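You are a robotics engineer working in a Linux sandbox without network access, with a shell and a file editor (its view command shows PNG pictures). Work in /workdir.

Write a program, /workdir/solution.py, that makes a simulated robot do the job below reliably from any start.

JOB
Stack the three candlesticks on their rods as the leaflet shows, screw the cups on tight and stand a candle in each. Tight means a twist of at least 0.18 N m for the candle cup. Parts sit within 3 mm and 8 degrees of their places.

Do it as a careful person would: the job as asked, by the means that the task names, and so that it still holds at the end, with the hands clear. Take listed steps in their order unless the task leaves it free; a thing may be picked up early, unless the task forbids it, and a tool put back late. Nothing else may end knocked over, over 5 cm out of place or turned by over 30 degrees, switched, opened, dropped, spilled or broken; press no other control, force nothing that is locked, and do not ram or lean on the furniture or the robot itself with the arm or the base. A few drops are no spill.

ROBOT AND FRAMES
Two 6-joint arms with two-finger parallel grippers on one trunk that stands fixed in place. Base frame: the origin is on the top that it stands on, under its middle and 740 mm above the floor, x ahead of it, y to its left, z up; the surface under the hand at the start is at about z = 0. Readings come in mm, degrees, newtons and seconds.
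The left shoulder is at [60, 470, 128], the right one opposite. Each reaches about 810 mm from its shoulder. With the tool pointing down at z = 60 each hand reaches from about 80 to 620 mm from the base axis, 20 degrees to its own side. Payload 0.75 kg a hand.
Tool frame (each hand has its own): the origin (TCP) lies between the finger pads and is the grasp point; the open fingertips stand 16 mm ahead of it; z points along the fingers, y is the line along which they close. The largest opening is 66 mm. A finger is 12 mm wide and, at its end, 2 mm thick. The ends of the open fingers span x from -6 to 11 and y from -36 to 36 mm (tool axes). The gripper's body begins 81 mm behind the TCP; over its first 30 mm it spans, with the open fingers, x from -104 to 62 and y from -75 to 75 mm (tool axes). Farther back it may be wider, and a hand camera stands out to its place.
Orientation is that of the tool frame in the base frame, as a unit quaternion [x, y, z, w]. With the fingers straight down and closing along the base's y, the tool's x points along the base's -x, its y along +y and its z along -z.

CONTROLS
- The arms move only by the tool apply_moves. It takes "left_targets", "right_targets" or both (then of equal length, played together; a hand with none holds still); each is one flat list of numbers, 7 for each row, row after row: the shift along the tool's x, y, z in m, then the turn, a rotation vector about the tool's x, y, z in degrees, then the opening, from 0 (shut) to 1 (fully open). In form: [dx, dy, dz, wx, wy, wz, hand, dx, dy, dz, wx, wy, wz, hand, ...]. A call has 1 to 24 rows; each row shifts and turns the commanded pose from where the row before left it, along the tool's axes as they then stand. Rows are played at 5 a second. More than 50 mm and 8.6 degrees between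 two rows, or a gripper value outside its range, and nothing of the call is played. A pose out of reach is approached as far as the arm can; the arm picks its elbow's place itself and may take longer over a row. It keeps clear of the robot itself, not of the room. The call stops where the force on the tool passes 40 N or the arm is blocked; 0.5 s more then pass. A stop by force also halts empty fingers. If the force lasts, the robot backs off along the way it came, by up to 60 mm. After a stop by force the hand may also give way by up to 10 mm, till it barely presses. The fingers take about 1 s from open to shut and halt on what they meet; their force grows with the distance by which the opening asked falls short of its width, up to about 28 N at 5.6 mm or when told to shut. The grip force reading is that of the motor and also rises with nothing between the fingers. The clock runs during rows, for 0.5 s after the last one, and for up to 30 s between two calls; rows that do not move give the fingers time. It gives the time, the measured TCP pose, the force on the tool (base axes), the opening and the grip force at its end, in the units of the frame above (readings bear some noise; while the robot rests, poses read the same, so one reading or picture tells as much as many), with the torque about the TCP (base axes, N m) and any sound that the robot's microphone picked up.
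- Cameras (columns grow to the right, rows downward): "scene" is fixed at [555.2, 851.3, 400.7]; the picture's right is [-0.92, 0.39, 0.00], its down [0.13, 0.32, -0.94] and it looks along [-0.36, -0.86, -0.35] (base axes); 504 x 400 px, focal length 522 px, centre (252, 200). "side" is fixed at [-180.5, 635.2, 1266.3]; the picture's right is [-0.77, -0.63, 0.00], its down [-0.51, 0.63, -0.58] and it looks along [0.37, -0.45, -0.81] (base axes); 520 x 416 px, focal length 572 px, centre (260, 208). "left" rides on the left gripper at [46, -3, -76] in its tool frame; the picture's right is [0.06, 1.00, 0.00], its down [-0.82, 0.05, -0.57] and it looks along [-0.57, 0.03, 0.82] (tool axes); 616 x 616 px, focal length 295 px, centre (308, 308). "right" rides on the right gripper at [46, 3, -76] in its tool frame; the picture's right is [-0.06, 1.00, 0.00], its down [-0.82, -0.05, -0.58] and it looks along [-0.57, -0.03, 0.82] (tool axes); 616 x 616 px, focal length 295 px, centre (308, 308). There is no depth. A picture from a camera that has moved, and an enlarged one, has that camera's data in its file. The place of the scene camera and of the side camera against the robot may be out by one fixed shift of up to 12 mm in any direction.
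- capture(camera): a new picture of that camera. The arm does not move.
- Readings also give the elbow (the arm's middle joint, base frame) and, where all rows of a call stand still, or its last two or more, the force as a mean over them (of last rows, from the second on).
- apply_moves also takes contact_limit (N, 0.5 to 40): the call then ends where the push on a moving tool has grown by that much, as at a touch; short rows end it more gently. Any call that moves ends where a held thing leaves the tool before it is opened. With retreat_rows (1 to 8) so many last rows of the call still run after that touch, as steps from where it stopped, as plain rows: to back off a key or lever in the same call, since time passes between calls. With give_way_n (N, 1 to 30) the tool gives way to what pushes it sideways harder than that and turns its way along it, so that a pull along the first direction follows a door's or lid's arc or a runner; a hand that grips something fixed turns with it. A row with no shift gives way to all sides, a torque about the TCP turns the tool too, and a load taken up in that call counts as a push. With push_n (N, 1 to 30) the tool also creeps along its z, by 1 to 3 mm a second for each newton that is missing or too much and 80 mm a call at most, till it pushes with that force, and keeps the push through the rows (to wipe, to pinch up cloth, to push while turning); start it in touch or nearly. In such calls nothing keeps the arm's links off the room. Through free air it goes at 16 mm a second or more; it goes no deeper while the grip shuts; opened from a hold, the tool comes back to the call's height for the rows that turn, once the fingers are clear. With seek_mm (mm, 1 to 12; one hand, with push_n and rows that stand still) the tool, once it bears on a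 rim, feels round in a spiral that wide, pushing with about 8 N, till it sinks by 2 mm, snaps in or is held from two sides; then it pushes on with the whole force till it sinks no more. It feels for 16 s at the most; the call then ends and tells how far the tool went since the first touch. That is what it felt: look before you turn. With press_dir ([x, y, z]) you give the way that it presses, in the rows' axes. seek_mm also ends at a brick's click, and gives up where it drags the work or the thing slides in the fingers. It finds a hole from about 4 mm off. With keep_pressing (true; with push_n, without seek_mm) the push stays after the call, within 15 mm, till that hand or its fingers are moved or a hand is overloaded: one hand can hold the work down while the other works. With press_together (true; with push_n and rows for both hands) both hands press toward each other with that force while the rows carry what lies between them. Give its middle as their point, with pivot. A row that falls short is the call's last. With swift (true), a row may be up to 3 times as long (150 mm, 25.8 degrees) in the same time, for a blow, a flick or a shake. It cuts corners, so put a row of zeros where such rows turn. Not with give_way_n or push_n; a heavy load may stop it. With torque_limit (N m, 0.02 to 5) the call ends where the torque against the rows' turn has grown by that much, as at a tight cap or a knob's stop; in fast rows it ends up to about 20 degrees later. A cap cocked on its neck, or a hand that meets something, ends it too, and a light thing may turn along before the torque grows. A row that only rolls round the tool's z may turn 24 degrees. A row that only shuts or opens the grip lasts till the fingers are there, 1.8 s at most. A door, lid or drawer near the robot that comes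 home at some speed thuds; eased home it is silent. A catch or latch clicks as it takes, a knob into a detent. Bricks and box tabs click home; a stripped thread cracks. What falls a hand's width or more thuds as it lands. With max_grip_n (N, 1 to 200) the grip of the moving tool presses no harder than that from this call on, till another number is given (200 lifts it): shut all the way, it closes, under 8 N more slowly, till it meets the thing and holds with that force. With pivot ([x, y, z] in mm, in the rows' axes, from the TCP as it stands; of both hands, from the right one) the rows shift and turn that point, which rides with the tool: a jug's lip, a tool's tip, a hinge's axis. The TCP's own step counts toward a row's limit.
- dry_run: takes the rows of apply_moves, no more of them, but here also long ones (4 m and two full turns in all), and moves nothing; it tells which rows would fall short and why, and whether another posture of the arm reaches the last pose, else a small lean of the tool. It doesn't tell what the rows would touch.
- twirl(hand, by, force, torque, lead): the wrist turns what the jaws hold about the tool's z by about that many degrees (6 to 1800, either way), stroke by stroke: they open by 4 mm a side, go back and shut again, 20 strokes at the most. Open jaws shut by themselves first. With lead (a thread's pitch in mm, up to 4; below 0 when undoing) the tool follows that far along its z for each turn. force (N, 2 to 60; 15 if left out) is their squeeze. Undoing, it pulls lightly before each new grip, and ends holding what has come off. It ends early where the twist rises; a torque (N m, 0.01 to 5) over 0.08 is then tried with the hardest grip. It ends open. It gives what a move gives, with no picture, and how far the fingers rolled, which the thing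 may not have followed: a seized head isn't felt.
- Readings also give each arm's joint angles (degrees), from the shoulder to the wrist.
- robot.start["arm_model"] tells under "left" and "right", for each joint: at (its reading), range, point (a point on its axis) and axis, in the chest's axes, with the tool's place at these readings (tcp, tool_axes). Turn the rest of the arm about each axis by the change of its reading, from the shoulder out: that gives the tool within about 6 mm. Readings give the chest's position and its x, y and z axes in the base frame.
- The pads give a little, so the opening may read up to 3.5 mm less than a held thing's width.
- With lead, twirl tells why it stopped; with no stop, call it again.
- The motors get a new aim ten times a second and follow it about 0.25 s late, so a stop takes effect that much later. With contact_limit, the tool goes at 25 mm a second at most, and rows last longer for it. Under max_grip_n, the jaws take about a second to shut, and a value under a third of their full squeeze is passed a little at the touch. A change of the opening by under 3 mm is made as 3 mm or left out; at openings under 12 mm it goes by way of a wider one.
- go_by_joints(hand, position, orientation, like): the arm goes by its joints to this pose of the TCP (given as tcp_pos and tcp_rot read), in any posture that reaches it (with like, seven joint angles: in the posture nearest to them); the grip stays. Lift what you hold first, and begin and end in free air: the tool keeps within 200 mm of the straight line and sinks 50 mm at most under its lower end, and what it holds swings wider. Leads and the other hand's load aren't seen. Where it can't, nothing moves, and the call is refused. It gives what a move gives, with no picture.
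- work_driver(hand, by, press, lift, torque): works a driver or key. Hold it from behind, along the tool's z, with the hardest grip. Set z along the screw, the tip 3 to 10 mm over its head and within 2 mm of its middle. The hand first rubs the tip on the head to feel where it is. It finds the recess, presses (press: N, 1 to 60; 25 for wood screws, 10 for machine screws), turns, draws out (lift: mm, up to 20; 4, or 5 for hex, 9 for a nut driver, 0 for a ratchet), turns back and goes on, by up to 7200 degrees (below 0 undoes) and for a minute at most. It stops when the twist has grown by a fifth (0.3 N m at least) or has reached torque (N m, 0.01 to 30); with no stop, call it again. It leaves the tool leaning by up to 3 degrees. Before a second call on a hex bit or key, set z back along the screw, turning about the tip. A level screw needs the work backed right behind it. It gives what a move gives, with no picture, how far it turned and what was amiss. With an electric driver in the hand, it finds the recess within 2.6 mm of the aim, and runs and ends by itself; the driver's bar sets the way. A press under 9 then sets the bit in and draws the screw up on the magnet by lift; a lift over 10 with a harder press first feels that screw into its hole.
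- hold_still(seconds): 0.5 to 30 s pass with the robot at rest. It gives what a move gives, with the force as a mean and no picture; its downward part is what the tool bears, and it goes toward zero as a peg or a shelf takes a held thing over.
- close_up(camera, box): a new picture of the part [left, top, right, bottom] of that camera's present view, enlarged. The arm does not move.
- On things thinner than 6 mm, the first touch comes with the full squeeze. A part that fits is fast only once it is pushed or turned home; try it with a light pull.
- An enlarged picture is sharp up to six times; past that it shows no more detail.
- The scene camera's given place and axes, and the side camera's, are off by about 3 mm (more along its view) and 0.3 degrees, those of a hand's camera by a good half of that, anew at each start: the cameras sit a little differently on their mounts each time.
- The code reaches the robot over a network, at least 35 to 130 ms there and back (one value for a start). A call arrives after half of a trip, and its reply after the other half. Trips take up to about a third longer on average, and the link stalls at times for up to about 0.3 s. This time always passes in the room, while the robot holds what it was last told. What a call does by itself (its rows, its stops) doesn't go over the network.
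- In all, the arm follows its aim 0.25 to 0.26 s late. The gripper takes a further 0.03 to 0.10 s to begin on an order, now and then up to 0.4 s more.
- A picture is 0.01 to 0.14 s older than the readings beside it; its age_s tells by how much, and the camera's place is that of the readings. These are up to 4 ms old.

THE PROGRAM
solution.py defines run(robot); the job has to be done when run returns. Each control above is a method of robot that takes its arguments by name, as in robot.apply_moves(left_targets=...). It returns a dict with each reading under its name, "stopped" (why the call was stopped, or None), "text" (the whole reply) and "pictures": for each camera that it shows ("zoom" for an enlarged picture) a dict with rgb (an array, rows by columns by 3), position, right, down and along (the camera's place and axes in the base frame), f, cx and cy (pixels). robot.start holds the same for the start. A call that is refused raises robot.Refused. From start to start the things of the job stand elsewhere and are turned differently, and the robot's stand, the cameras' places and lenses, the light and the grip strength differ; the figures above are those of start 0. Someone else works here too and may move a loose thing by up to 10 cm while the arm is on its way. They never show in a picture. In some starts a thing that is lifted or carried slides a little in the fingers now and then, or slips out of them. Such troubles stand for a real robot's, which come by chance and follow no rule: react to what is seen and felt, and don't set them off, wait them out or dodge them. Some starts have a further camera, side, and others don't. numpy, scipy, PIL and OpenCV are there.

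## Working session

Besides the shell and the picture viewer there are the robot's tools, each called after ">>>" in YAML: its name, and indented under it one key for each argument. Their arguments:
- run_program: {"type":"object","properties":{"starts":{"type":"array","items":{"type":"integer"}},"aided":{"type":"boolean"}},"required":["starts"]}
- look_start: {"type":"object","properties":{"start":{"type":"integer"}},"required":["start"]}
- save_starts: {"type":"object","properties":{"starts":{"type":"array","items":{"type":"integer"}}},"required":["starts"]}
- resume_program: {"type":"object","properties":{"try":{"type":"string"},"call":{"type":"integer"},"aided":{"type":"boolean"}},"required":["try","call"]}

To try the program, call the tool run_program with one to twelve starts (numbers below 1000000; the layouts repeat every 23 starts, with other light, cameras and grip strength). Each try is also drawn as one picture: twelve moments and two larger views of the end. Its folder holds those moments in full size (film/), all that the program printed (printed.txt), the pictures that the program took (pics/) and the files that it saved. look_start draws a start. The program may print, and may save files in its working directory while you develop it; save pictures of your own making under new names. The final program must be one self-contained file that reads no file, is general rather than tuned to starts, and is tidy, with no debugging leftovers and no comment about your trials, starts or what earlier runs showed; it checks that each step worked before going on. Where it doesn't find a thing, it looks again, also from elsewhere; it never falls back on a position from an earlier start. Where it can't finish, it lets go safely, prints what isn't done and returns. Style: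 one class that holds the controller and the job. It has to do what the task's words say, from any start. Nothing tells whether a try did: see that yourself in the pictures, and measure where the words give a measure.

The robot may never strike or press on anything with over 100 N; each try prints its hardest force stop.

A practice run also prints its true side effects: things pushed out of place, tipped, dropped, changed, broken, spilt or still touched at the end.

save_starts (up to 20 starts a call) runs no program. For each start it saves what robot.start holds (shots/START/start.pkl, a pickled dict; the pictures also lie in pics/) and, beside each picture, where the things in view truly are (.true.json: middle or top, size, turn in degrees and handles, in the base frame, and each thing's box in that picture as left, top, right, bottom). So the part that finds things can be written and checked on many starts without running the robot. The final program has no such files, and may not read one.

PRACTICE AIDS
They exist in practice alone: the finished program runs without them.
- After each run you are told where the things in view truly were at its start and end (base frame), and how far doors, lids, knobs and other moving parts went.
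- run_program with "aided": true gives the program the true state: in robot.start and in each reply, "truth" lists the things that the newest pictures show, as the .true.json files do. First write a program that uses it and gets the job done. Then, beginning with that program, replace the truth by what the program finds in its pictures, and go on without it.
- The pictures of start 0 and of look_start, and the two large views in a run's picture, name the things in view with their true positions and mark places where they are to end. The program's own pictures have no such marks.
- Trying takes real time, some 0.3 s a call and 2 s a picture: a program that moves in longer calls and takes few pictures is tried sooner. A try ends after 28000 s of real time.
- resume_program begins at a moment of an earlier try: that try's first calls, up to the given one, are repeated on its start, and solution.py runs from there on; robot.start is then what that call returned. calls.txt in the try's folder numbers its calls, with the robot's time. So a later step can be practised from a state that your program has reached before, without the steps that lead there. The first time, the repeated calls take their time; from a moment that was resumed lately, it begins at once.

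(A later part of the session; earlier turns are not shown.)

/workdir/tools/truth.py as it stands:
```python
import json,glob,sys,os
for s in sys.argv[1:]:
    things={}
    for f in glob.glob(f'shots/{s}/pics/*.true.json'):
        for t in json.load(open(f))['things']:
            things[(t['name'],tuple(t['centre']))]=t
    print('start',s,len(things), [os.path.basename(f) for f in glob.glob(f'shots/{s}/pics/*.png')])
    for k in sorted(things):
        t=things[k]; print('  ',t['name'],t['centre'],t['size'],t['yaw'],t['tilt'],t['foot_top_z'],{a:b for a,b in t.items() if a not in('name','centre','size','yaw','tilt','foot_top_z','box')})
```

>>> run_program:
  starts: [1]
  aided: true

```text
start 1: the program ran to its end; ended at 2 s after 11 calls; force stops 0; side effects: none; picture: runs/004_start1/film.png
truly, at the start (base frame, mm): candlestick plank middle [315.0, -65.0, 97.0], turned -90.0 degrees; bell foot middle [219.0, -310.0, 21.0], turned 29.0 degrees; large bead middle [254.0, -403.0, 25.0], turned -133.0 degrees; turned disc middle [349.0, -521.0, 13.0], turned -179.0 degrees; drip plate middle [484.0, -91.0, 14.0], turned -37.0 degrees; dinner candle middle [270.0, -476.0, 52.0], turned 88.0 degrees; bell foot middle [268.0, 309.0, 21.0], turned 177.0 degrees; turned spool middle [447.0, -461.0, 26.0], turned -55.0 degrees; large bead middle [153.0, -24.0, 18.0], turned -33.0 degrees; turned disc middle [465.0, 154.0, 15.0], turned -180.0 degrees; small bead middle [212.0, 400.0, 13.0], turned 171.0 degrees; drip plate middle [417.0, 340.0, 14.0], turned -144.0 degrees; dinner candle middle [471.0, -374.0, 52.0], turned -78.0 degrees; bell foot middle [205.0, -154.0, 21.0], turned 174.0 degrees; large bead middle [301.0, 402.0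, 17.0], turned -161.0 degrees; turned disc middle [163.0, 191.0, 13.0], turned 102.0 degrees
truly, at the end (base frame, mm): candlestick plank middle [315.0, -65.0, 97.0], turned -90.0 degrees; bell foot middle [219.0, -310.0, 21.0], turned 29.0 degrees; large bead middle [254.0, -403.0, 25.0], turned -133.0 degrees; turned disc middle [349.0, -521.0, 13.0], turned -179.0 degrees; drip plate middle [484.0, -91.0, 14.0], turned -37.0 degrees; dinner candle middle [270.0, -476.0, 52.0], turned 88.0 degrees; bell foot middle [268.0, 309.0, 21.0], turned 177.0 degrees; turned spool middle [447.0, -461.0, 26.0], turned -55.0 degrees; large bead middle [153.0, -24.0, 18.0], turned -33.0 degrees; turned disc middle [465.0, 154.0, 15.0], turned -180.0 degrees; small bead middle [212.0, 400.0, 13.0], turned 171.0 degrees; drip plate middle [417.0, 340.0, 14.0], turned -144.0 degrees; dinner candle middle [471.0, -374.0, 52.0], turned -78.0 degrees; bell foot middle [205.0, -154.0, 21.0], turned 174.0 degrees; large bead middle [301.0, 402.0, 17.0], turned -161.0 degrees; turned disc middle [163.0, 191.0, 13.0], turned 102.0 degrees
 197.0 mm and 0.0 degrees; no clear posture reaches the last pose from here)', 'left hand would fall short': 'row 1, 2, 3 (row 1: joint 5 at its end (1 is at the shoulder); short by 197.0 mm and 0.0 degrees; no clear posture reaches the last pose from here)', 'truth': [{'name': 'candlestick plank', 'centre': [315.0, -65.0, 97.0], 'size': [300.0, 90.0, 176.0], 'yaw': -90.0, 'tilt': 0, 'foot_top_z': [9.0, 185.0]}, {'name': 'bell foot', 'centre': [219.0, -310.0, 21.0], 'size': [54.0, 51.0, 24.0], 'yaw': 29.0, 'tilt': 0, 'foot_top_z': [9.0, 33.0]}, {'name': 'large bead', 'centre': [254.0, -403.0, 25.0], 'size': [38.0, 36.0, 32.0], 'yaw': -133.0, 'tilt':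 0, 'foot_top_z': [9.0, 41.0]}, {'name': 'turned disc', 'centre': [349.0, -521.0, 13.0], 'size': [44.0, 42.0, 12.0], 'yaw': -179.0, 'tilt': 23, 'foot_top_z': [-1.0, 27.0]}, {'name': 'drip plate', 'centre': [484.0, -91.0, 14.0], 'size': [54.0, 51.0, 10.0], 'yaw': -37.0, 'tilt': 0, 'foot_top_z': [9.0, 19.0]}, {'name': 'dinner candle', 'centre': [270.0, -476.0, 52.0], 'size': [22.0, 22.0, 86.0], 'yaw': 88.0, 'tilt': 0, 'foot_top_z': [9.0, 95.0]}, {'name': 'bell foot', 'centre': [268.0, 309.0, 21.0], 'size': [54.0, 51.0, 24.0], 'yaw': 177.0, 'tilt': 0, 'foot_top_z': [9.0, 33.0]}, {'name': 'turned spool', 'centre': [447.0, -461.0, 26.0], 'size': [40.0, 38.0, 34.0], 'yaw': -55.0, 'tilt': 0, 'foot_top_z': [9.0, 43.0]}, {'name': 'large bead', 'centre': [153.0, -24.0, 18.0], 'size': [38.0, 36.0, 32.0], 'yaw': -33.0, 'tilt': 10, 'foot_top_z': [-3.0, 38.0]}, {'name': 'turned disc', 'centre': [465.0, 154.0, 15.0], 'size': [44.0, 42.0, 12.0], 'yaw': -180.0, 'tilt': 0, 'foot_top_z': [9.0, 21.0]}, {'name': 'small bead', 'centre': [212.0, 400.0, 13.0], 'size': [28.0, 27.0, 21.0], 'yaw': 171.0, 'tilt': 73, 'foot_top_z': [-8.0, 35.0]}, {'name': 'drip plate', 'centre': [417.0, 340.0, 14.0], 'size': [54.0, 51.0, 10.0], 'yaw': -144.0, 'tilt': 0, 'foot_top_z': [9.0, 19.0]}, {'name': 'dinner candle', 'centre': [471.0, -374.0, 52.0], 'size': [22.0, 22.0, 86.0], 'yaw': -78.0, 'tilt': 0, 'foot_top_z': [9.0, 95.0]}, {'name': 'bell foot', 'centre': [205.0, -154.0, 21.0], 'size': [54.0, 51.0, 24.0], 'yaw': 174.0, 'tilt': 0, 'foot_top_z': [9.0, 33.0]}, {'name': 'large bead', 'centre': [301.0, 402.0, 17.0], 'size': [38.0, 36.0, 32.0], 'yaw': -161.0, 'tilt': 9, 'foot_top_z': [-2.0, 37.0]}, {'name': 'turned disc', 'centre': [163.0, 191.0, 13.0], 'size': [44.0, 42.0, 12.0], 'yaw': 102.0, 'tilt': 21, 'foot_top_z':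 [-2.0, 27.0]}], 'pictures': {}}
```

```bash
cd /workdir; ls runs/004_start1 runs/004_start1/pics; cut -c1-600 runs/004_start1/printed.txt; cat runs/004_start1/calls.txt | cut -c1-300; python3 tools/truth.py $(seq 0 22) | awk '/^start/ || /plank/ || $(NF-3)!=0' | cut -c1-110
```

```text
runs/004_start1:
calls.txt
film
film.png
pics
printed.txt
solution.py

runs/004_start1/pics:
000_left.json
000_left.png
000_right.json
000_right.png
000_scene.json
000_scene.png
000_side.json
000_side.png
001_zoom.json
001_zoom.png
002_zoom.json
002_zoom.png
003_zoom.json
003_zoom.png
004_zoom.json
004_zoom.png
005_zoom.json
005_zoom.png
006_zoom.json
006_zoom.png
007_zoom.json
007_zoom.png
008_zoom.json
008_zoom.png
009_left.json
009_left.png
dict_keys(['stopped', 'text', 'clock', 'left_tcp_pos', 'left_tcp_rot', 'left_force', 'left_wrist_torque', 'left_finger_gap', 'left_gripper_force', 'left_joint angles', 'left_elbow', 'right_tcp_pos', 'right_tcp_rot', 'right_force', 'right_wrist_torque', 'right_finger_gap', 'right_gripper_force', 'right_joint angles', 'right_elbow', 'chest position', 'chest axes', 'truth', 'pictures', 'arm_model'])
[{'name': 'candlestick plank', 'centre': [315.0, -65.0, 97.0], 'size': [300.0, 90.0, 176.0], 'yaw': -90.0, 'tilt': 0, 'foot_top_z': [9.0, 185.0]}, {'name': 'bell foot', 'centre': [219.0, -310.0, 21.0], 'size': [54.0, 51.0, 24.0], 'yaw': 29.0, 'tilt': 0, 'foot_top_z': [9.0, 33.0]}, {'name': 'large bead', 'centre': [254.0, -403.0, 25.0], 'size': [38.0, 36.0, 32.0], 'yaw': -133.0, 'tilt': 0, 'foot_top_z': [9.0, 41.0]}, {'name': 'turned disc', 'centre': [349.0, -521.0, 13.0], 'size': [44.0, 42.0, 12.0], 'yaw': -179.0, 'tilt': 23, 'foot_top_z': [-1.0, 27.0]}, {'name': 'drip plate', 'centre': [484.0
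1.37 times; it has an f, cx and cy of its own
dict_keys(['stopped', 'text', '1.37 times; it has an f, cx and cy of its own', 'truth', 'pictures']) dict_keys(['zoom']) {'position': array([ 264.1, -168.5,  310.6]), 'right': array([ 0.0588,  0.9983, -0.0068]), 'down': array([ 0.8206, -0.0444,  0.5697]), 'along': array([ 0.5684, -0.039 , -0.8218]), 'f': 404.3, 'cx': 243.7, 'cy': 194.4, 'age_s': 0.098, 'rgb': (616, 616, 3)}
taken
clock: 2.1
left_tcp_pos: [344.0, 84.8, 293.8]
left_tcp_rot: [0.001, 1.0, 0.002, -0.001]
left_force: [-10.5, 16.0, -10.7]
left_wrist_torque: [-0.22, -0.06, -0.06]
left_finger_gap: 66.0
left_gripper_force: 0.0
left_joint angles: [53.6, 35.7, 0.0, 22.8, 0.0, 121.7, 53.5]
left_elbow: [193.0, 290.2, 336.9]
right_tcp_pos: [309.5, -171.6, 234.0]
right_tcp_rot: [-0.001, 1.0, -0.003, -0.004]
right_force: [-2.4, -2.9, -2.0]
right_wrist_torque: [0.16, -0.12, 0.0]
right_finger_gap: 66.0
right_gripper_force: 0.0
right_joint angles: [50.0, 6.1, 0.0, 81.2, 0.1, 93.3, 49.9]
right_elbow: [119.2, -400.1, 420.2]
left joints allow a turn about the tool's z of: [220.0, -120.0]
chest position: [0.0, 0.1, 127.9]
chest axes: [[1.0, 0.0, 0.0], [0.0, 1.0, 0.0], [0.0, 0.0, 1.0]]
dict_keys(['stopped', 'text', 'clock', 'left_tcp_pos', 'left_tcp_rot', 'left_force', 'left_wrist_torque', 'left_finger_gap', 'left_gripper_force', 'left_joint angles', 'left_elbow', 'right_tcp_pos', 'right_tcp_rot', 'right_force', 'right_wrist_torque', 'right_finger_gap', 'right_gripper_force', 'right_joint angles', 'right_elbow', "left joints allow a turn about the tool's z of", 'chest position', 'chest axes', 'truth', 'pictures']) dict_keys([])
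[{'name': 'candlestick plank', 'centre': [315.0, -65.0, 97.0], 'size': [300.0, 90.0, 176.0], 'yaw': -90.0, 'tilt': 0, 'foot_top_z': [9.0, 185.0]}, {'name': 'bell foot', 'centre': [219.0, -310.0, 21.0], 'size': [54.0, 51.0, 24.0], 'yaw': 29.0, 'tilt': 0, 'foot_top_z': [9.0, 33.0]}, {'name': 'large bead', 'centre': [254.0, -403.0, 25.0], 'size': [38.0, 36.0, 32.0], 'yaw': -133.0, 'tilt': 0, 'foot_top_z': [9.0, 41.0]}, {'name': 'turned disc', 'centre': [349.0, -521.0, 13.0], 'size': [44.0, 42.0, 12.0], 'yaw': -179.0, 'tilt': 23, 'foot_top_z': [-1.0, 27.0]}, {'name': 'drip plate', 'centre': [484.0
{'stopped': None, 'text': 'left hand would fall short: row 1, 2, 3 (row 1: joint 5 at its end (1 is at the shoulder); short by 197.0 mm and 0.0 degrees; no clear posture reaches the last pose from here)', 'left hand would fall short': 'row 1, 2, 3 (row 1: joint 5 at its end (1 is at the shoulder); short by 197.0 mm and 0.0 degrees; no clear posture reaches the last pose from here)', 'truth': [{'name': 'candlestick plank', 'centre': [315.0, -65.0, 97.0], 'size': [300.0, 90.0, 176.0], 'yaw': -90.0, 'tilt': 0, 'foot_top_z': [9.0, 185.0]}, {'name': 'bell foot', 'centre': [219.0, -310.0, 21.0], 'si
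1 0.1 s close_up
2 0.2 s close_up
3 0.3 s close_up
4 0.4 s close_up
5 0.5 s close_up
6 0.6 s close_up
7 0.7 s close_up
8 0.8 s close_up
9 0.9 s capture
10 2.1 s apply_moves
11 2.2 s dry_run
start 0 16 ['000_scene.png', '000_left.png', '000_right.png', '000_side.png']
   bell foot [395.0, 390.0, 20.0] [54.0, 51.0, 24.0] -93.0 19 [-1.0, 40.0] {}
   bell foot [413.0, -530.0, 18.0] [54.0, 51.0, 24.0] -44.0 13 [-3.0, 38.0] {}
   candlestick plank [315.0, -65.0, 97.0] [300.0, 90.0, 176.0] -90.0 0 [9.0, 185.0] {}
   turned disc [165.0, -74.0, 13.0] [44.0, 42.0, 12.0] 90.0 24 [-1.0, 27.0] {}
start 1 16 ['000_scene.png', '000_left.png', '000_right.png', '000_side.png']
   candlestick plank [315.0, -65.0, 97.0] [300.0, 90.0, 176.0] -90.0 0 [9.0, 185.0] {}
   large bead [153.0, -24.0, 18.0] [38.0, 36.0, 32.0] -33.0 10 [-3.0, 38.0] {}
   large bead [301.0, 402.0, 17.0] [38.0, 36.0, 32.0] -161.0 9 [-2.0, 37.0] {}
   small bead [212.0, 400.0, 13.0] [28.0, 27.0, 21.0] 171.0 73 [-8.0, 35.0] {}
   turned disc [163.0, 191.0, 13.0] [44.0, 42.0, 12.0] 102.0 21 [-2.0, 27.0] {}
   turned disc [349.0, -521.0, 13.0] [44.0, 42.0, 12.0] -179.0 23 [-1.0, 27.0] {}
start 2 16 ['000_scene.png', '000_left.png', '000_right.png', '000_side.png']
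   candlestick plank [315.0, -65.0, 97.0] [300.0, 90.0, 176.0] -90.0 0 [9.0, 185.0] {}
   large bead [154.0, 299.0, 17.0] [38.0, 36.0, 32.0] 156.0 9 [-3.0, 37.0] {}
   large bead [263.0, -580.0, 16.0] [38.0, 36.0, 32.0] 1.0 180 [0.0, 32.0] {}
   turned spool [156.0, -205.0, 22.0] [40.0, 38.0, 34.0] -110.0 18 [-2.0, 46.0] {}
start 3 16 ['000_scene.png', '000_left.png', '000_right.png', '000_side.png']
   candlestick plank [348.0, -96.0, 97.0] [300.0, 90.0, 176.0] 179.0 0 [9.0, 185.0] {}
   turned disc [163.0, -297.0, 13.0] [44.0, 42.0, 12.0] -57.0 22 [-4.0, 29.0] {}
   turned disc [423.0, 389.0, 14.0] [44.0, 42.0, 12.0] -19.0 24 [-3.0, 30.0] {}
start 4 16 ['000_scene.png', '000_left.png', '000_right.png', '000_side.png']
   bell foot [378.0, -524.0, 19.0] [54.0, 51.0, 24.0] 63.0 17 [-3.0, 41.0] {}
   bell foot [524.0, 202.0, 20.0] [54.0, 51.0, 24.0] 74.0 20 [-2.0, 43.0] {}
   candlestick plank [229.0, -79.0, 96.0] [300.0, 90.0, 176.0] 161.0 1 [6.0, 185.0] {}
   turned disc [156.0, 316.0, 11.0] [44.0, 42.0, 12.0] 119.0 16 [-3.0, 25.0] {}
start 5 16 ['000_scene.png', '000_left.png', '000_right.png', '000_side.png']
   bell foot [280.0, -475.0, 19.0] [54.0, 51.0, 24.0] 38.0 16 [-3.0, 40.0] {}
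   candlestick plank [315.0, -15.0, 97.0] [300.0, 90.0, 176.0] -90.0 0 [9.0, 185.0] {}
   large bead [438.0, 492.0, 16.0] [38.0, 36.0, 32.0] -3.0 180 [0.0, 32.0] {}
   turned spool [378.0, -476.0, 23.0] [40.0, 38.0, 34.0] -150.0 23 [-3.0, 49.0] {}
start 6 16 ['000_scene.png', '000_left.png', '000_right.png', '000_side.png']
   candlestick plank [334.0, -87.0, 97.0] [300.0, 90.0, 176.0] -87.0 0 [9.0, 185.0] {}
   dinner candle [110.0, -317.0, 11.0] [22.0, 22.0, 86.0] -90.0 90 [-4.0, 26.0] {}
   large bead [227.0, -531.0, 17.0] [38.0, 36.0, 32.0] -151.0 10 [-1.0, 36.0] {}
   turned disc [155.0, -92.0, 11.0] [44.0, 42.0, 12.0] 156.0 16 [-2.0, 25.0] {}
start 7 16 ['000_scene.png', '000_left.png', '000_right.png', '000_side.png']
   candlestick plank [287.0, -77.0, 96.0] [300.0, 90.0, 176.0] 176.0 0 [7.0, 185.0] {}
   turned disc [158.0, 346.0, 12.0] [44.0, 42.0, 12.0] 54.0 18 [-3.0, 26.0] {}
start 8 16 ['000_scene.png', '000_left.png', '000_right.png', '000_side.png']
   bell foot [156.0, 320.0, 18.0] [54.0, 51.0, 24.0] -140.0 14 [-3.0, 39.0] {}
   bell foot [157.0, 198.0, 18.0] [54.0, 51.0, 24.0] 160.0 15 [-2.0, 38.0] {}
   candlestick plank [315.0, -65.0, 97.0] [300.0, 90.0, 176.0] -90.0 0 [9.0, 185.0] {}
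   dinner candle [116.0, -337.0, 11.0] [22.0, 22.0, 86.0] 90.0 90 [-2.0, 23.0] {}
   large bead [290.0, -552.0, 18.0] [38.0, 36.0, 32.0] -173.0 83 [-7.0, 43.0] {}
start 9 16 ['000_scene.png', '000_left.png', '000_right.png', '000_side.png']
   candlestick plank [315.0, -65.0, 97.0] [300.0, 90.0, 176.0] -90.0 0 [9.0, 185.0] {}
   drip plate [358.0, -526.0, 11.0] [54.0, 51.0, 10.0] 144.0 16 [-3.0, 26.0] {}
   turned disc [165.0, -93.0, 13.0] [44.0, 42.0, 12.0] -145.0 23 [-4.0, 31.0] {}
start 10 16 ['000_scene.png', '000_left.png', '000_right.png', '000_side.png']
   candlestick plank [298.0, -100.0, 97.0] [300.0, 90.0, 176.0] -88.0 0 [9.0, 185.0] {}
   turned disc [379.0, 368.0, 11.0] [44.0, 42.0, 12.0] 37.0 16 [-3.0, 25.0] {}
start 11 16 ['000_scene.png', '000_left.png', '000_right.png', '000_side.png']
   bell foot [155.0, 108.0, 18.0] [54.0, 51.0, 24.0] -84.0 14 [-1.0, 36.0] {}
   candlestick plank [238.0, -87.0, 97.0] [300.0, 90.0, 176.0] -42.0 0 [9.0, 185.0] {}
   turned disc [161.0, 233.0, 12.0] [44.0, 42.0, 12.0] -123.0 20 [-4.0, 28.0] {}
start 12 16 ['000_scene.png', '000_left.png', '000_right.png', '000_side.png']
   bell foot [235.0, 391.0, 20.0] [54.0, 51.0, 24.0] -163.0 20 [-2.0, 42.0] {}
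   candlestick plank [275.0, -34.0, 96.0] [300.0, 90.0, 176.0] -1.0 0 [7.0, 185.0] {}
   drip plate [332.0, 397.0, 12.0] [54.0, 51.0, 10.0] 21.0 16 [-2.0, 26.0] {}
start 13 16 ['000_scene.png', '000_left.png', '000_right.png', '000_side.png']
   candlestick plank [315.0, -65.0, 97.0] [300.0, 90.0, 176.0] -90.0 0 [9.0, 185.0] {}
   dinner candle [195.0, -569.0, 11.0] [22.0, 22.0, 86.0] 0.0 90 [-4.0, 26.0] {}
   small bead [243.0, 414.0, 13.0] [28.0, 27.0, 21.0] 89.0 108 [-6.0, 33.0] {}
start 14 16 ['000_scene.png', '000_left.png', '000_right.png', '000_side.png']
   candlestick plank [315.0, -15.0, 97.0] [300.0, 90.0, 176.0] -90.0 0 [9.0, 185.0] {}
   dinner candle [225.0, -520.0, 11.0] [22.0, 22.0, 86.0] 0.0 90 [-2.0, 23.0] {}
   turned disc [155.0, 310.0, 11.0] [44.0, 42.0, 12.0] -114.0 16 [-2.0, 25.0] {}
   turned disc [166.0, -311.0, 14.0] [44.0, 42.0, 12.0] -75.0 24 [-2.0, 30.0] {}
start 15 16 ['000_scene.png', '000_left.png', '000_right.png', '000_side.png']
   candlestick plank [318.0, 7.0, 97.0] [300.0, 90.0, 176.0] -173.0 0 [9.0, 185.0] {}
   dinner candle [116.0, -150.0, 11.0] [22.0, 22.0, 86.0] -89.0 90 [-2.0, 23.0] {}
   turned disc [160.0, 228.0, 12.0] [44.0, 42.0, 12.0] -82.0 19 [-1.0, 25.0] {}
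start 16 16 ['000_scene.png', '000_left.png', '000_right.png', '000_side.png']
   bell foot [228.0, 402.0, 17.0] [54.0, 51.0, 24.0] 44.0 13 [-3.0, 37.0] {}
   candlestick plank [315.0, -65.0, 97.0] [300.0, 90.0, 176.0] -90.0 0 [9.0, 185.0] {}
   large bead [153.0, 208.0, 17.0] [38.0, 36.0, 32.0] -76.0 8 [-2.0, 36.0] {}
start 17 16 ['000_scene.png', '000_left.png', '000_right.png', '000_side.png']
   bell foot [156.0, -362.0, 18.0] [54.0, 51.0, 24.0] -91.0 14 [0.0, 36.0] {}
   candlestick plank [315.0, -65.0, 97.0] [300.0, 90.0, 176.0] -90.0 0 [9.0, 185.0] {}
   drip plate [162.0, 187.0, 12.0] [54.0, 51.0, 10.0] 96.0 17 [-1.0, 25.0] {}
   turned disc [527.0, 207.0, 13.0] [44.0, 42.0, 12.0] 10.0 22 [-2.0, 28.0] {}
start 18 16 ['000_scene.png', '000_left.png', '000_right.png', '000_side.png']
   candlestick plank [312.0, -70.0, 97.0] [300.0, 90.0, 176.0] -90.0 0 [9.0, 185.0] {}
   dinner candle [110.0, -227.0, 11.0] [22.0, 22.0, 86.0] -90.0 90 [-2.0, 23.0] {}
   drip plate [219.0, 389.0, 12.0] [54.0, 51.0, 10.0] 110.0 17 [-3.0, 26.0] {}
start 19 16 ['000_scene.png', '000_left.png', '000_right.png', '000_side.png']
   candlestick plank [314.0, -68.0, 97.0] [300.0, 90.0, 176.0] -90.0 0 [9.0, 185.0] {}
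start 20 16 ['000_scene.png', '000_left.png', '000_right.png', '000_side.png']
   bell foot [297.0, 442.0, 19.0] [54.0, 51.0, 24.0] -158.0 18 [-3.0, 41.0] {}
   candlestick plank [315.0, -15.0, 97.0] [300.0, 90.0, 176.0] -90.0 0 [9.0, 185.0] {}
   dinner candle [121.0, -359.0, 11.0] [22.0, 22.0, 86.0] -107.0 90 [-4.0, 26.0] {}
   large bead [126.0, 11.0, 18.0] [38.0, 36.0, 32.0] 108.0 111 [-12.0, 48.0] {}
start 21 16 ['000_scene.png', '000_left.png', '000_right.png', '000_side.png']
   candlestick plank [315.0, -65.0, 97.0] [300.0, 90.0, 176.0] -90.0 0 [9.0, 185.0] {}
   large bead [365.0, -531.0, 17.0] [38.0, 36.0, 32.0] -7.0 8 [-2.0, 37.0] {}
start 22 16 ['000_scene.png', '000_left.png', '000_right.png', '000_side.png']
   bell foot [156.0, 112.0, 18.0] [54.0, 51.0, 24.0] 108.0 14 [-2.0, 37.0] {}
   candlestick plank [315.0, -15.0, 97.0] [300.0, 90.0, 176.0] -90.0 0 [9.0, 185.0] {}
   drip plate [522.0, 272.0, 14.0] [54.0, 51.0, 10.0] -60.0 22 [-4.0, 32.0] {}
```

```bash
cd /workdir; python3 - <<'E'
from PIL import Image
ims=[Image.open(f'runs/004_start1/pics/00{i}_zoom.png').rotate(180) for i in (2,3,4,5,6,7)]
M=Image.new('RGB',(616*3,616*2))
for k,i in enumerate([ims[3],ims[2],ims[4],ims[1],ims[0],ims[5]]): M.paste(i,((k%3)*616,(k//3)*616))
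M.save('tmp/m.png')
E
```

```text
(no output)
```

View /workdir/tmp/m.png

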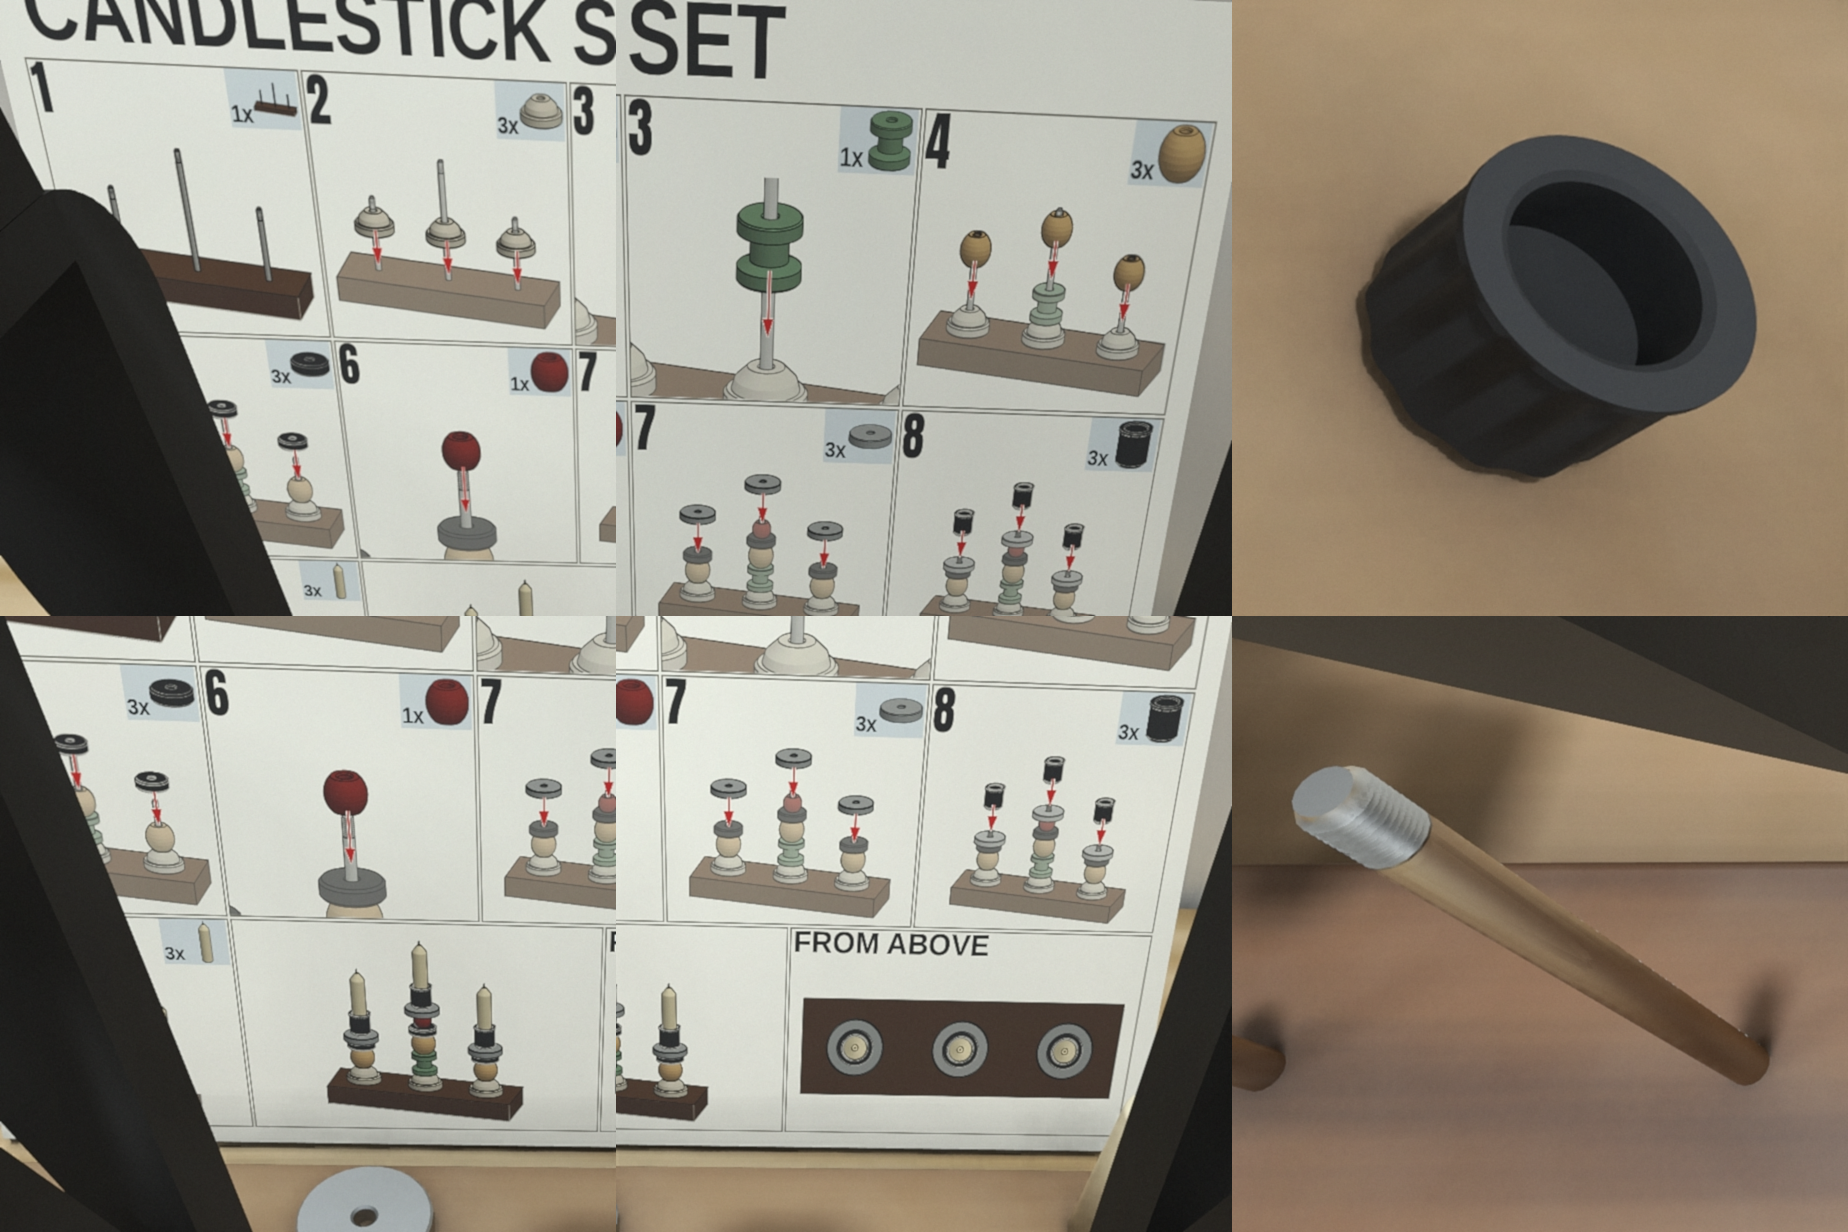

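```bash
cd /workdir; cat > tools/pnp0.py <<'E'
import json,pickle,numpy as np
from scipy.optimize import least_squares
from scipy.spatial.transform import Rotation as R
np.set_printoptions(precision=1,suppress=True,linewidth=200)
for s in range(23):
    st=pickle.load(open(f'shots/{s}/start.pkl','rb'))
    for h in ('left','right'):
        p=st['pictures'][h]; T=json.load(open(f'shots/{s}/pics/000_{h}.true.json'))['things']
        P=[];U=[]
        for t in T:
            if 'box' in t and t['name'] in('large bead','turned disc','drip plate','small bead','turned spool','bell foot'):
                b=t['box']
                if min(b)>1 and max(b)<614:
                    c=np.array(t['centre']);
                    if t['name']=='bell foot': c[2]-=4
                    P.append(c);U.append([(b[0]+b[2])/2+.5,(b[1]+b[3])/2+.5])
        Rt=R.from_quat(st[h+'_tcp_rot']).as_matrix(); tp=np.array(st[h+'_tcp_pos'])
        Rc=np.array([p['right'],p['down'],p['along']]).T
        if len(P)<5: continue
        P=np.array(P);U=np.array(U)
        def res(x):
            dR=R.from_rotvec(np.radians(x[:3])).as_matrix()
            c=tp+x[3:]+dR@(p['position']-tp)
            q=(P-c)@(dR@Rc)
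            return (q[:,:2]/q[:,2:]*p['f']+308-U).ravel()
        o=least_squares(res,np.zeros(6),loss='cauchy',f_scale=1.5)
        print(s,h,len(P),'rot',o.x[:3],'shift',o.x[3:],'med',round(np.median(abs(o.fun)),1),'f',p['f'],'cam',Rt.T@(p['position']-tp),np.round(Rt.T@p['along']*100),'tcp',tp)
E
python3 tools/pnp0.py
```

```text
0 left 5 rot [0.8 3.6 0.3] shift [ 7.7 10.   0.5] med 0.1 f 295.4 cam [ 47.3  -2.6 -76.2] [-57.   3.  82.] tcp [289.8   5.2 232.2]
0 right 7 rot [ 4.5  0.  -1.7] shift [-7.4 10.4  1.3] med 0.2 f 295.4 cam [ 46.3   2.8 -76.3] [-57.  -3.  82.] tcp [ 272.5 -226.9  332.6]
3 left 6 rot [-0.9 -0.  -4.9] shift [-0.5 -4.1 -4.1] med 0.3 f 295.4 cam [ 46.6  -1.9 -76.3] [-57.   3.  82.] tcp [336.8 111.4 271.2]
4 left 8 rot [-1.1 -4.   2.1] shift [ -2.6 -13.3  -1. ] med 0.3 f 295.4 cam [ 46.1  -1.7 -76.3] [-57.   4.  82.] tcp [303.7 183.3 265.3]
8 left 5 rot [ 1.9 -0.5  1.9] shift [-11.2  -5.2  -5. ] med 0.3 f 295.4 cam [ 46.5  -2.2 -76.4] [-57.   4.  82.] tcp [311.2 169.4 233.5]
9 left 8 rot [-3.   0.4 -0.6] shift [-1.3 -7.   4.6] med 0.5 f 295.4 cam [ 47.5  -3.3 -75.9] [-57.   3.  82.] tcp [290.5  24.1 260.1]
14 left 6 rot [-1.1 -0.3  2.8] shift [ 1.6 -3.7  0.7] med 0.3 f 295.4 cam [ 47.7  -2.4 -76. ] [-57.   3.  82.] tcp [296.3 195.  271.5]
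14 right 5 rot [ 0.4  0.  -4.5] shift [ 3.1  1.6 -3.2] med 0.4 f 295.4 cam [ 46.4   3.1 -76.3] [-57.  -4.  82.] tcp [277.6 -85.7 286. ]
15 left 6 rot [-0.5 -0.1  1.8] shift [ 6.  -6.6 -6.4] med 0.6 f 295.4 cam [ 45.6  -3.2 -76.1] [-57.   3.  82.] tcp [306.7 178.2 299.8]
16 left 5 rot [ 0.2 -0.3  1.6] shift [ -6.1 -11.6  -9.4] med 0.2 f 295.4 cam [ 46.4  -2.1 -76.3] [-57.   4.  82.] tcp [276.6  88.2 278. ]
18 left 5 rot [ 1.8 -1.   2.6] shift [ 5.7  2.4 -1.3] med 0.3 f 295.4 cam [ 46.9  -3.4 -75.9] [-57.   3.  82.] tcp [284.1  59.8 267.2]
18 right 5 rot [-3.1 -0.6  2.3] shift [ 6.8 -0.1 -4.8] med 0.5 f 295.4 cam [ 46.5   3.  -76.2] [-57.  -3.  82.] tcp [ 411.8 -289.   233.6]
19 left 5 rot [ 1.4 -2.   0.6] shift [ 1.  -4.7 -0.7] med 0.2 f 295.4 cam [ 47.   -3.3 -76.2] [-57.   3.  82.] tcp [332.3 123.1 266.4]
21 left 5 rot [ 0.3 10.5 -4.8] shift [ 46.7 -18.5  16.6] med 0.4 f 295.4 cam [ 47.2  -2.7 -76.4] [-58.   3.  82.] tcp [340.1  99.1 232.6]
```

```bash
cd /workdir; cat > solution.py <<'E'
import numpy as np, time, pickle
from scipy.spatial.transform import Rotation as R
np.set_printoptions(precision=2,suppress=True,linewidth=200)
def run(robot):
    h='right'
    last=[robot.start]
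    def show(tag,r):
        p=np.array(r[h+'_tcp_pos']);p0=np.array(last[0][h+'_tcp_pos'])
        d=(R.from_quat(r[h+'_tcp_rot'])*R.from_quat([0,1,0,0]).inv()).as_rotvec(degrees=True)
        print(tag,'t',r['clock'],p,'d',p-p0,'rot',d,'F',r[h+'_force'],'q',r[h+'_joint angles'],r['stopped'],round(time.time()-t0,1))
        last[0]=r
    t0=time.time()
    show('start',robot.start)
    def mv(d,n=1,w=(0,0,0),**k):
        row=[-d[0]/1000/n,d[1]/1000/n,-d[2]/1000/n,*[x/n for x in w],1]
        show(f'mv {d} {n}',robot.apply_moves(**{h+'_targets':row*n},**k))
    mv((0,0,0)); mv((0,0,0),3)
    show('gbj',robot.go_by_joints(hand=h,position=[330,-300,150],orientation=[0,1,0,0]))
    mv((0,0,0)); mv((0,0,0),5)
    show('hold',robot.hold_still(seconds=2))
    for ax in range(3):
        for sgn in (1,-1):
            for k in range(7):
                d=[0,0,0];d[ax]=sgn*1.5; mv(tuple(d))
    for ax in range(3):
        for sgn in (1,-1):
            d=[0,0,0];d[ax]=sgn*30; mv(tuple(d),3); mv((0,0,0),3)
    show('gbj',robot.go_by_joints(hand=h,position=[330,-300,150],orientation=[0,1,0,0]))
    show('gbj',robot.go_by_joints(hand=h,position=[335,-300,150],orientation=[0,1,0,0]))
    r=robot.capture(camera=h); print(r.keys(), r.get('truth')[:3], time.time()-t0)
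    r=robot.close_up(camera=h,box=[200,200,400,400]); print(r.keys(), r.get('truth')[:3], time.time()-t0)
E
```

```text
(no output)
```

>>> run_program:
  starts: [0]
  aided: true

```text
start 0: the program ran to its end; ended at 59 s after 64 calls; force stops 0; side effects: none; picture: runs/005_start0/film.png
truly, at the start (base frame, mm): candlestick plank middle [315.0, -65.0, 97.0], turned -90.0 degrees; bell foot middle [413.0, -530.0, 18.0], turned -44.0 degrees; large bead middle [238.0, -302.0, 25.0], turned 130.0 degrees; turned disc middle [165.0, -74.0, 13.0], turned 90.0 degrees; drip plate middle [304.0, -509.0, 14.0], turned 77.0 degrees; dinner candle middle [309.0, -407.0, 52.0], turned 34.0 degrees; bell foot middle [395.0, 390.0, 20.0], turned -93.0 degrees; turned spool middle [377.0, -256.0, 26.0], turned -154.0 degrees; large bead middle [476.0, -10.0, 25.0], turned 37.0 degrees; turned disc middle [473.0, 149.0, 15.0], turned -55.0 degrees; small bead middle [483.0, 232.0, 20.0], turned 134.0 degrees; drip plate middle [326.0, 306.0, 14.0], turned 39.0 degrees; dinner candle middle [508.0, -341.0, 52.0], turned -71.0 degrees; bell foot middle [226.0, 31.0, 21.0], turned -3.0 degrees; large bead middle [493.0, 74.0, 25.0], turned -100.0 degrees; turned disc middle [243.0, 363.0, 15.0], turned 11.0 degrees
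truly, at the end (base frame, mm): candlestick plank middle [315.0, -65.0, 97.0], turned -90.0 degrees; bell foot middle [413.0, -530.0, 18.0], turned -44.0 degrees; large bead middle [238.0, -302.0, 25.0], turned 130.0 degrees; turned disc middle [165.0, -74.0, 13.0], turned 90.0 degrees; drip plate middle [304.0, -509.0, 14.0], turned 77.0 degrees; dinner candle middle [309.0, -407.0, 52.0], turned 34.0 degrees; bell foot middle [395.0, 390.0, 20.0], turned -93.0 degrees; turned spool middle [377.0, -256.0, 26.0], turned -154.0 degrees; large bead middle [476.0, -10.0, 25.0], turned 37.0 degrees; turned disc middle [473.0, 149.0, 15.0], turned -55.0 degrees; small bead middle [483.0, 232.0, 20.0], turned 134.0 degrees; drip plate middle [326.0, 306.0, 14.0], turned 39.0 degrees; dinner candle middle [508.0, -341.0, 52.0], turned -71.0 degrees; bell foot middle [226.0, 31.0, 21.0], turned -3.0 degrees; large bead middle [493.0, 74.0, 25.0], turned -100.0 degrees; turned disc middle [243.0, 363.0, 15.0], turned 11.0 degrees
74.3, 36.3] None 22.8
mv (0, 0, 0) 3 t 50.1 [ 327.6 -272.   146.2] d [0.4 0.5 0.2] rot [-0.34  0.46  0.11] F [-7.6, -6.9, -3.1] q [36.5, -2.4, 0.0, 108.7, 0.0, 74.3, 36.4] None 23.3
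mv (0, -30, 0) 3 t 51.4 [ 328.9 -298.8  140.6] d [  1.3 -26.8  -5.6] rot [-1.03  1.49  0.  ] F [9.0, 8.1, 0.3] q [32.5, -3.8, 0.0, 111.5, 0.0, 74.2, 32.4] None 23.9
mv (0, 0, 0) 3 t 52.6 [ 328.7 -299.2  140.6] d [-0.2 -0.4  0. ] rot [-1.03  1.49  0.  ] F [9.4, 7.9, 0.5] q [32.5, -3.9, 0.0, 111.6, 0.0, 74.2, 32.4] None 24.6
mv (0, 0, 30) 3 t 53.8 [ 328.1 -300.5  165.7] d [-0.6 -1.3 25.1] rot [-1.26  1.95  0.  ] F [0.7, 2.9, -6.6] q [32.3, -5.0, 0.0, 107.9, 0.0, 79.5, 32.2] None 25.1
mv (0, 0, 0) 3 t 55.0 [ 328.4 -300.7  166.4] d [ 0.3 -0.2  0.7] rot [-1.15  1.95  0.  ] F [0.8, 1.6, -7.0] q [32.3, -5.1, 0.0, 107.8, 0.0, 79.6, 32.2] None 25.7
mv (0, 0, -30) 3 t 56.2 [ 329.2 -300.1  148.8] d [  0.8   0.6 -17.6] rot [-0.46  0.46  0.  ] F [1.8, 2.3, 3.8] q [32.3, -5.1, 0.0, 111.3, 0.0, 74.5, 32.2] None 26.2
mv (0, 0, 0) 3 t 57.4 [ 329.1 -300.2  148.4] d [-0.1 -0.1 -0.4] rot [-0.46  0.46  0.  ] F [2.4, 3.1, 4.4] q [32.3, -5.1, 0.0, 111.4, 0.0, 74.4, 32.2] None 26.8
gbj t 58.3 [ 329.3 -300.3  148.2] d [ 0.2 -0.1 -0.2] rot [-0.46  0.57  0.  ] F [0.1, 0.6, 3.1] q [32.2, -5.1, 0.0, 111.4, 0.0, 74.4, 32.2] None 27.5
gbj t 59.1 [ 330.6 -301.4  146.5] d [ 1.3 -1.1 -1.7] rot [-0.57  0.8   0.  ] F [-8.7, -4.8, -1.5] q [31.9, -4.7, 0.0, 111.3, 0.0, 74.5, 31.9] None 27.9
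dict_keys(['stopped', 'text', 'taken', 'truth', 'pictures']) [{'name': 'candlestick plank', 'centre': [315.0, -65.0, 97.0], 'size': [300.0, 90.0, 176.0], 'yaw': -90.0, 'tilt': 0, 'foot_top_z': [9.0, 185.0]}, {'name': 'bell foot', 'centre': [413.0, -530.0, 18.0], 'size': [54.0, 51.0, 24.0], 'yaw': -44.0, 'tilt': 13, 'foot_top_z': [-3.0, 38.0]}, {'name': 'large bead', 'centre': [238.0, -302.0, 25.0], 'size': [38.0, 36.0, 32.0], 'yaw': 130.0, 'tilt': 0, 'foot_top_z': [9.0, 41.0]}] 28.529261827468872
dict_keys(['stopped', 'text', '3.08 times; it has an f, cx and cy of its own', 'truth', 'pictures']) [{'name': 'candlestick plank', 'centre': [315.0, -65.0, 97.0], 'size': [300.0, 90.0, 176.0], 'yaw': -90.0, 'tilt': 0, 'foot_top_z': [9.0, 185.0]}, {'name': 'bell foot', 'centre': [413.0, -530.0, 18.0], 'size': [54.0, 51.0, 24.0], 'yaw': -44.0, 'tilt': 13, 'foot_top_z': [-3.0, 38.0]}, {'name': 'large bead', 'centre': [238.0, -302.0, 25.0], 'size': [38.0, 36.0, 32.0], 'yaw': 130.0, 'tilt': 0, 'foot_top_z': [9.0, 41.0]}] 29.026474714279175
```

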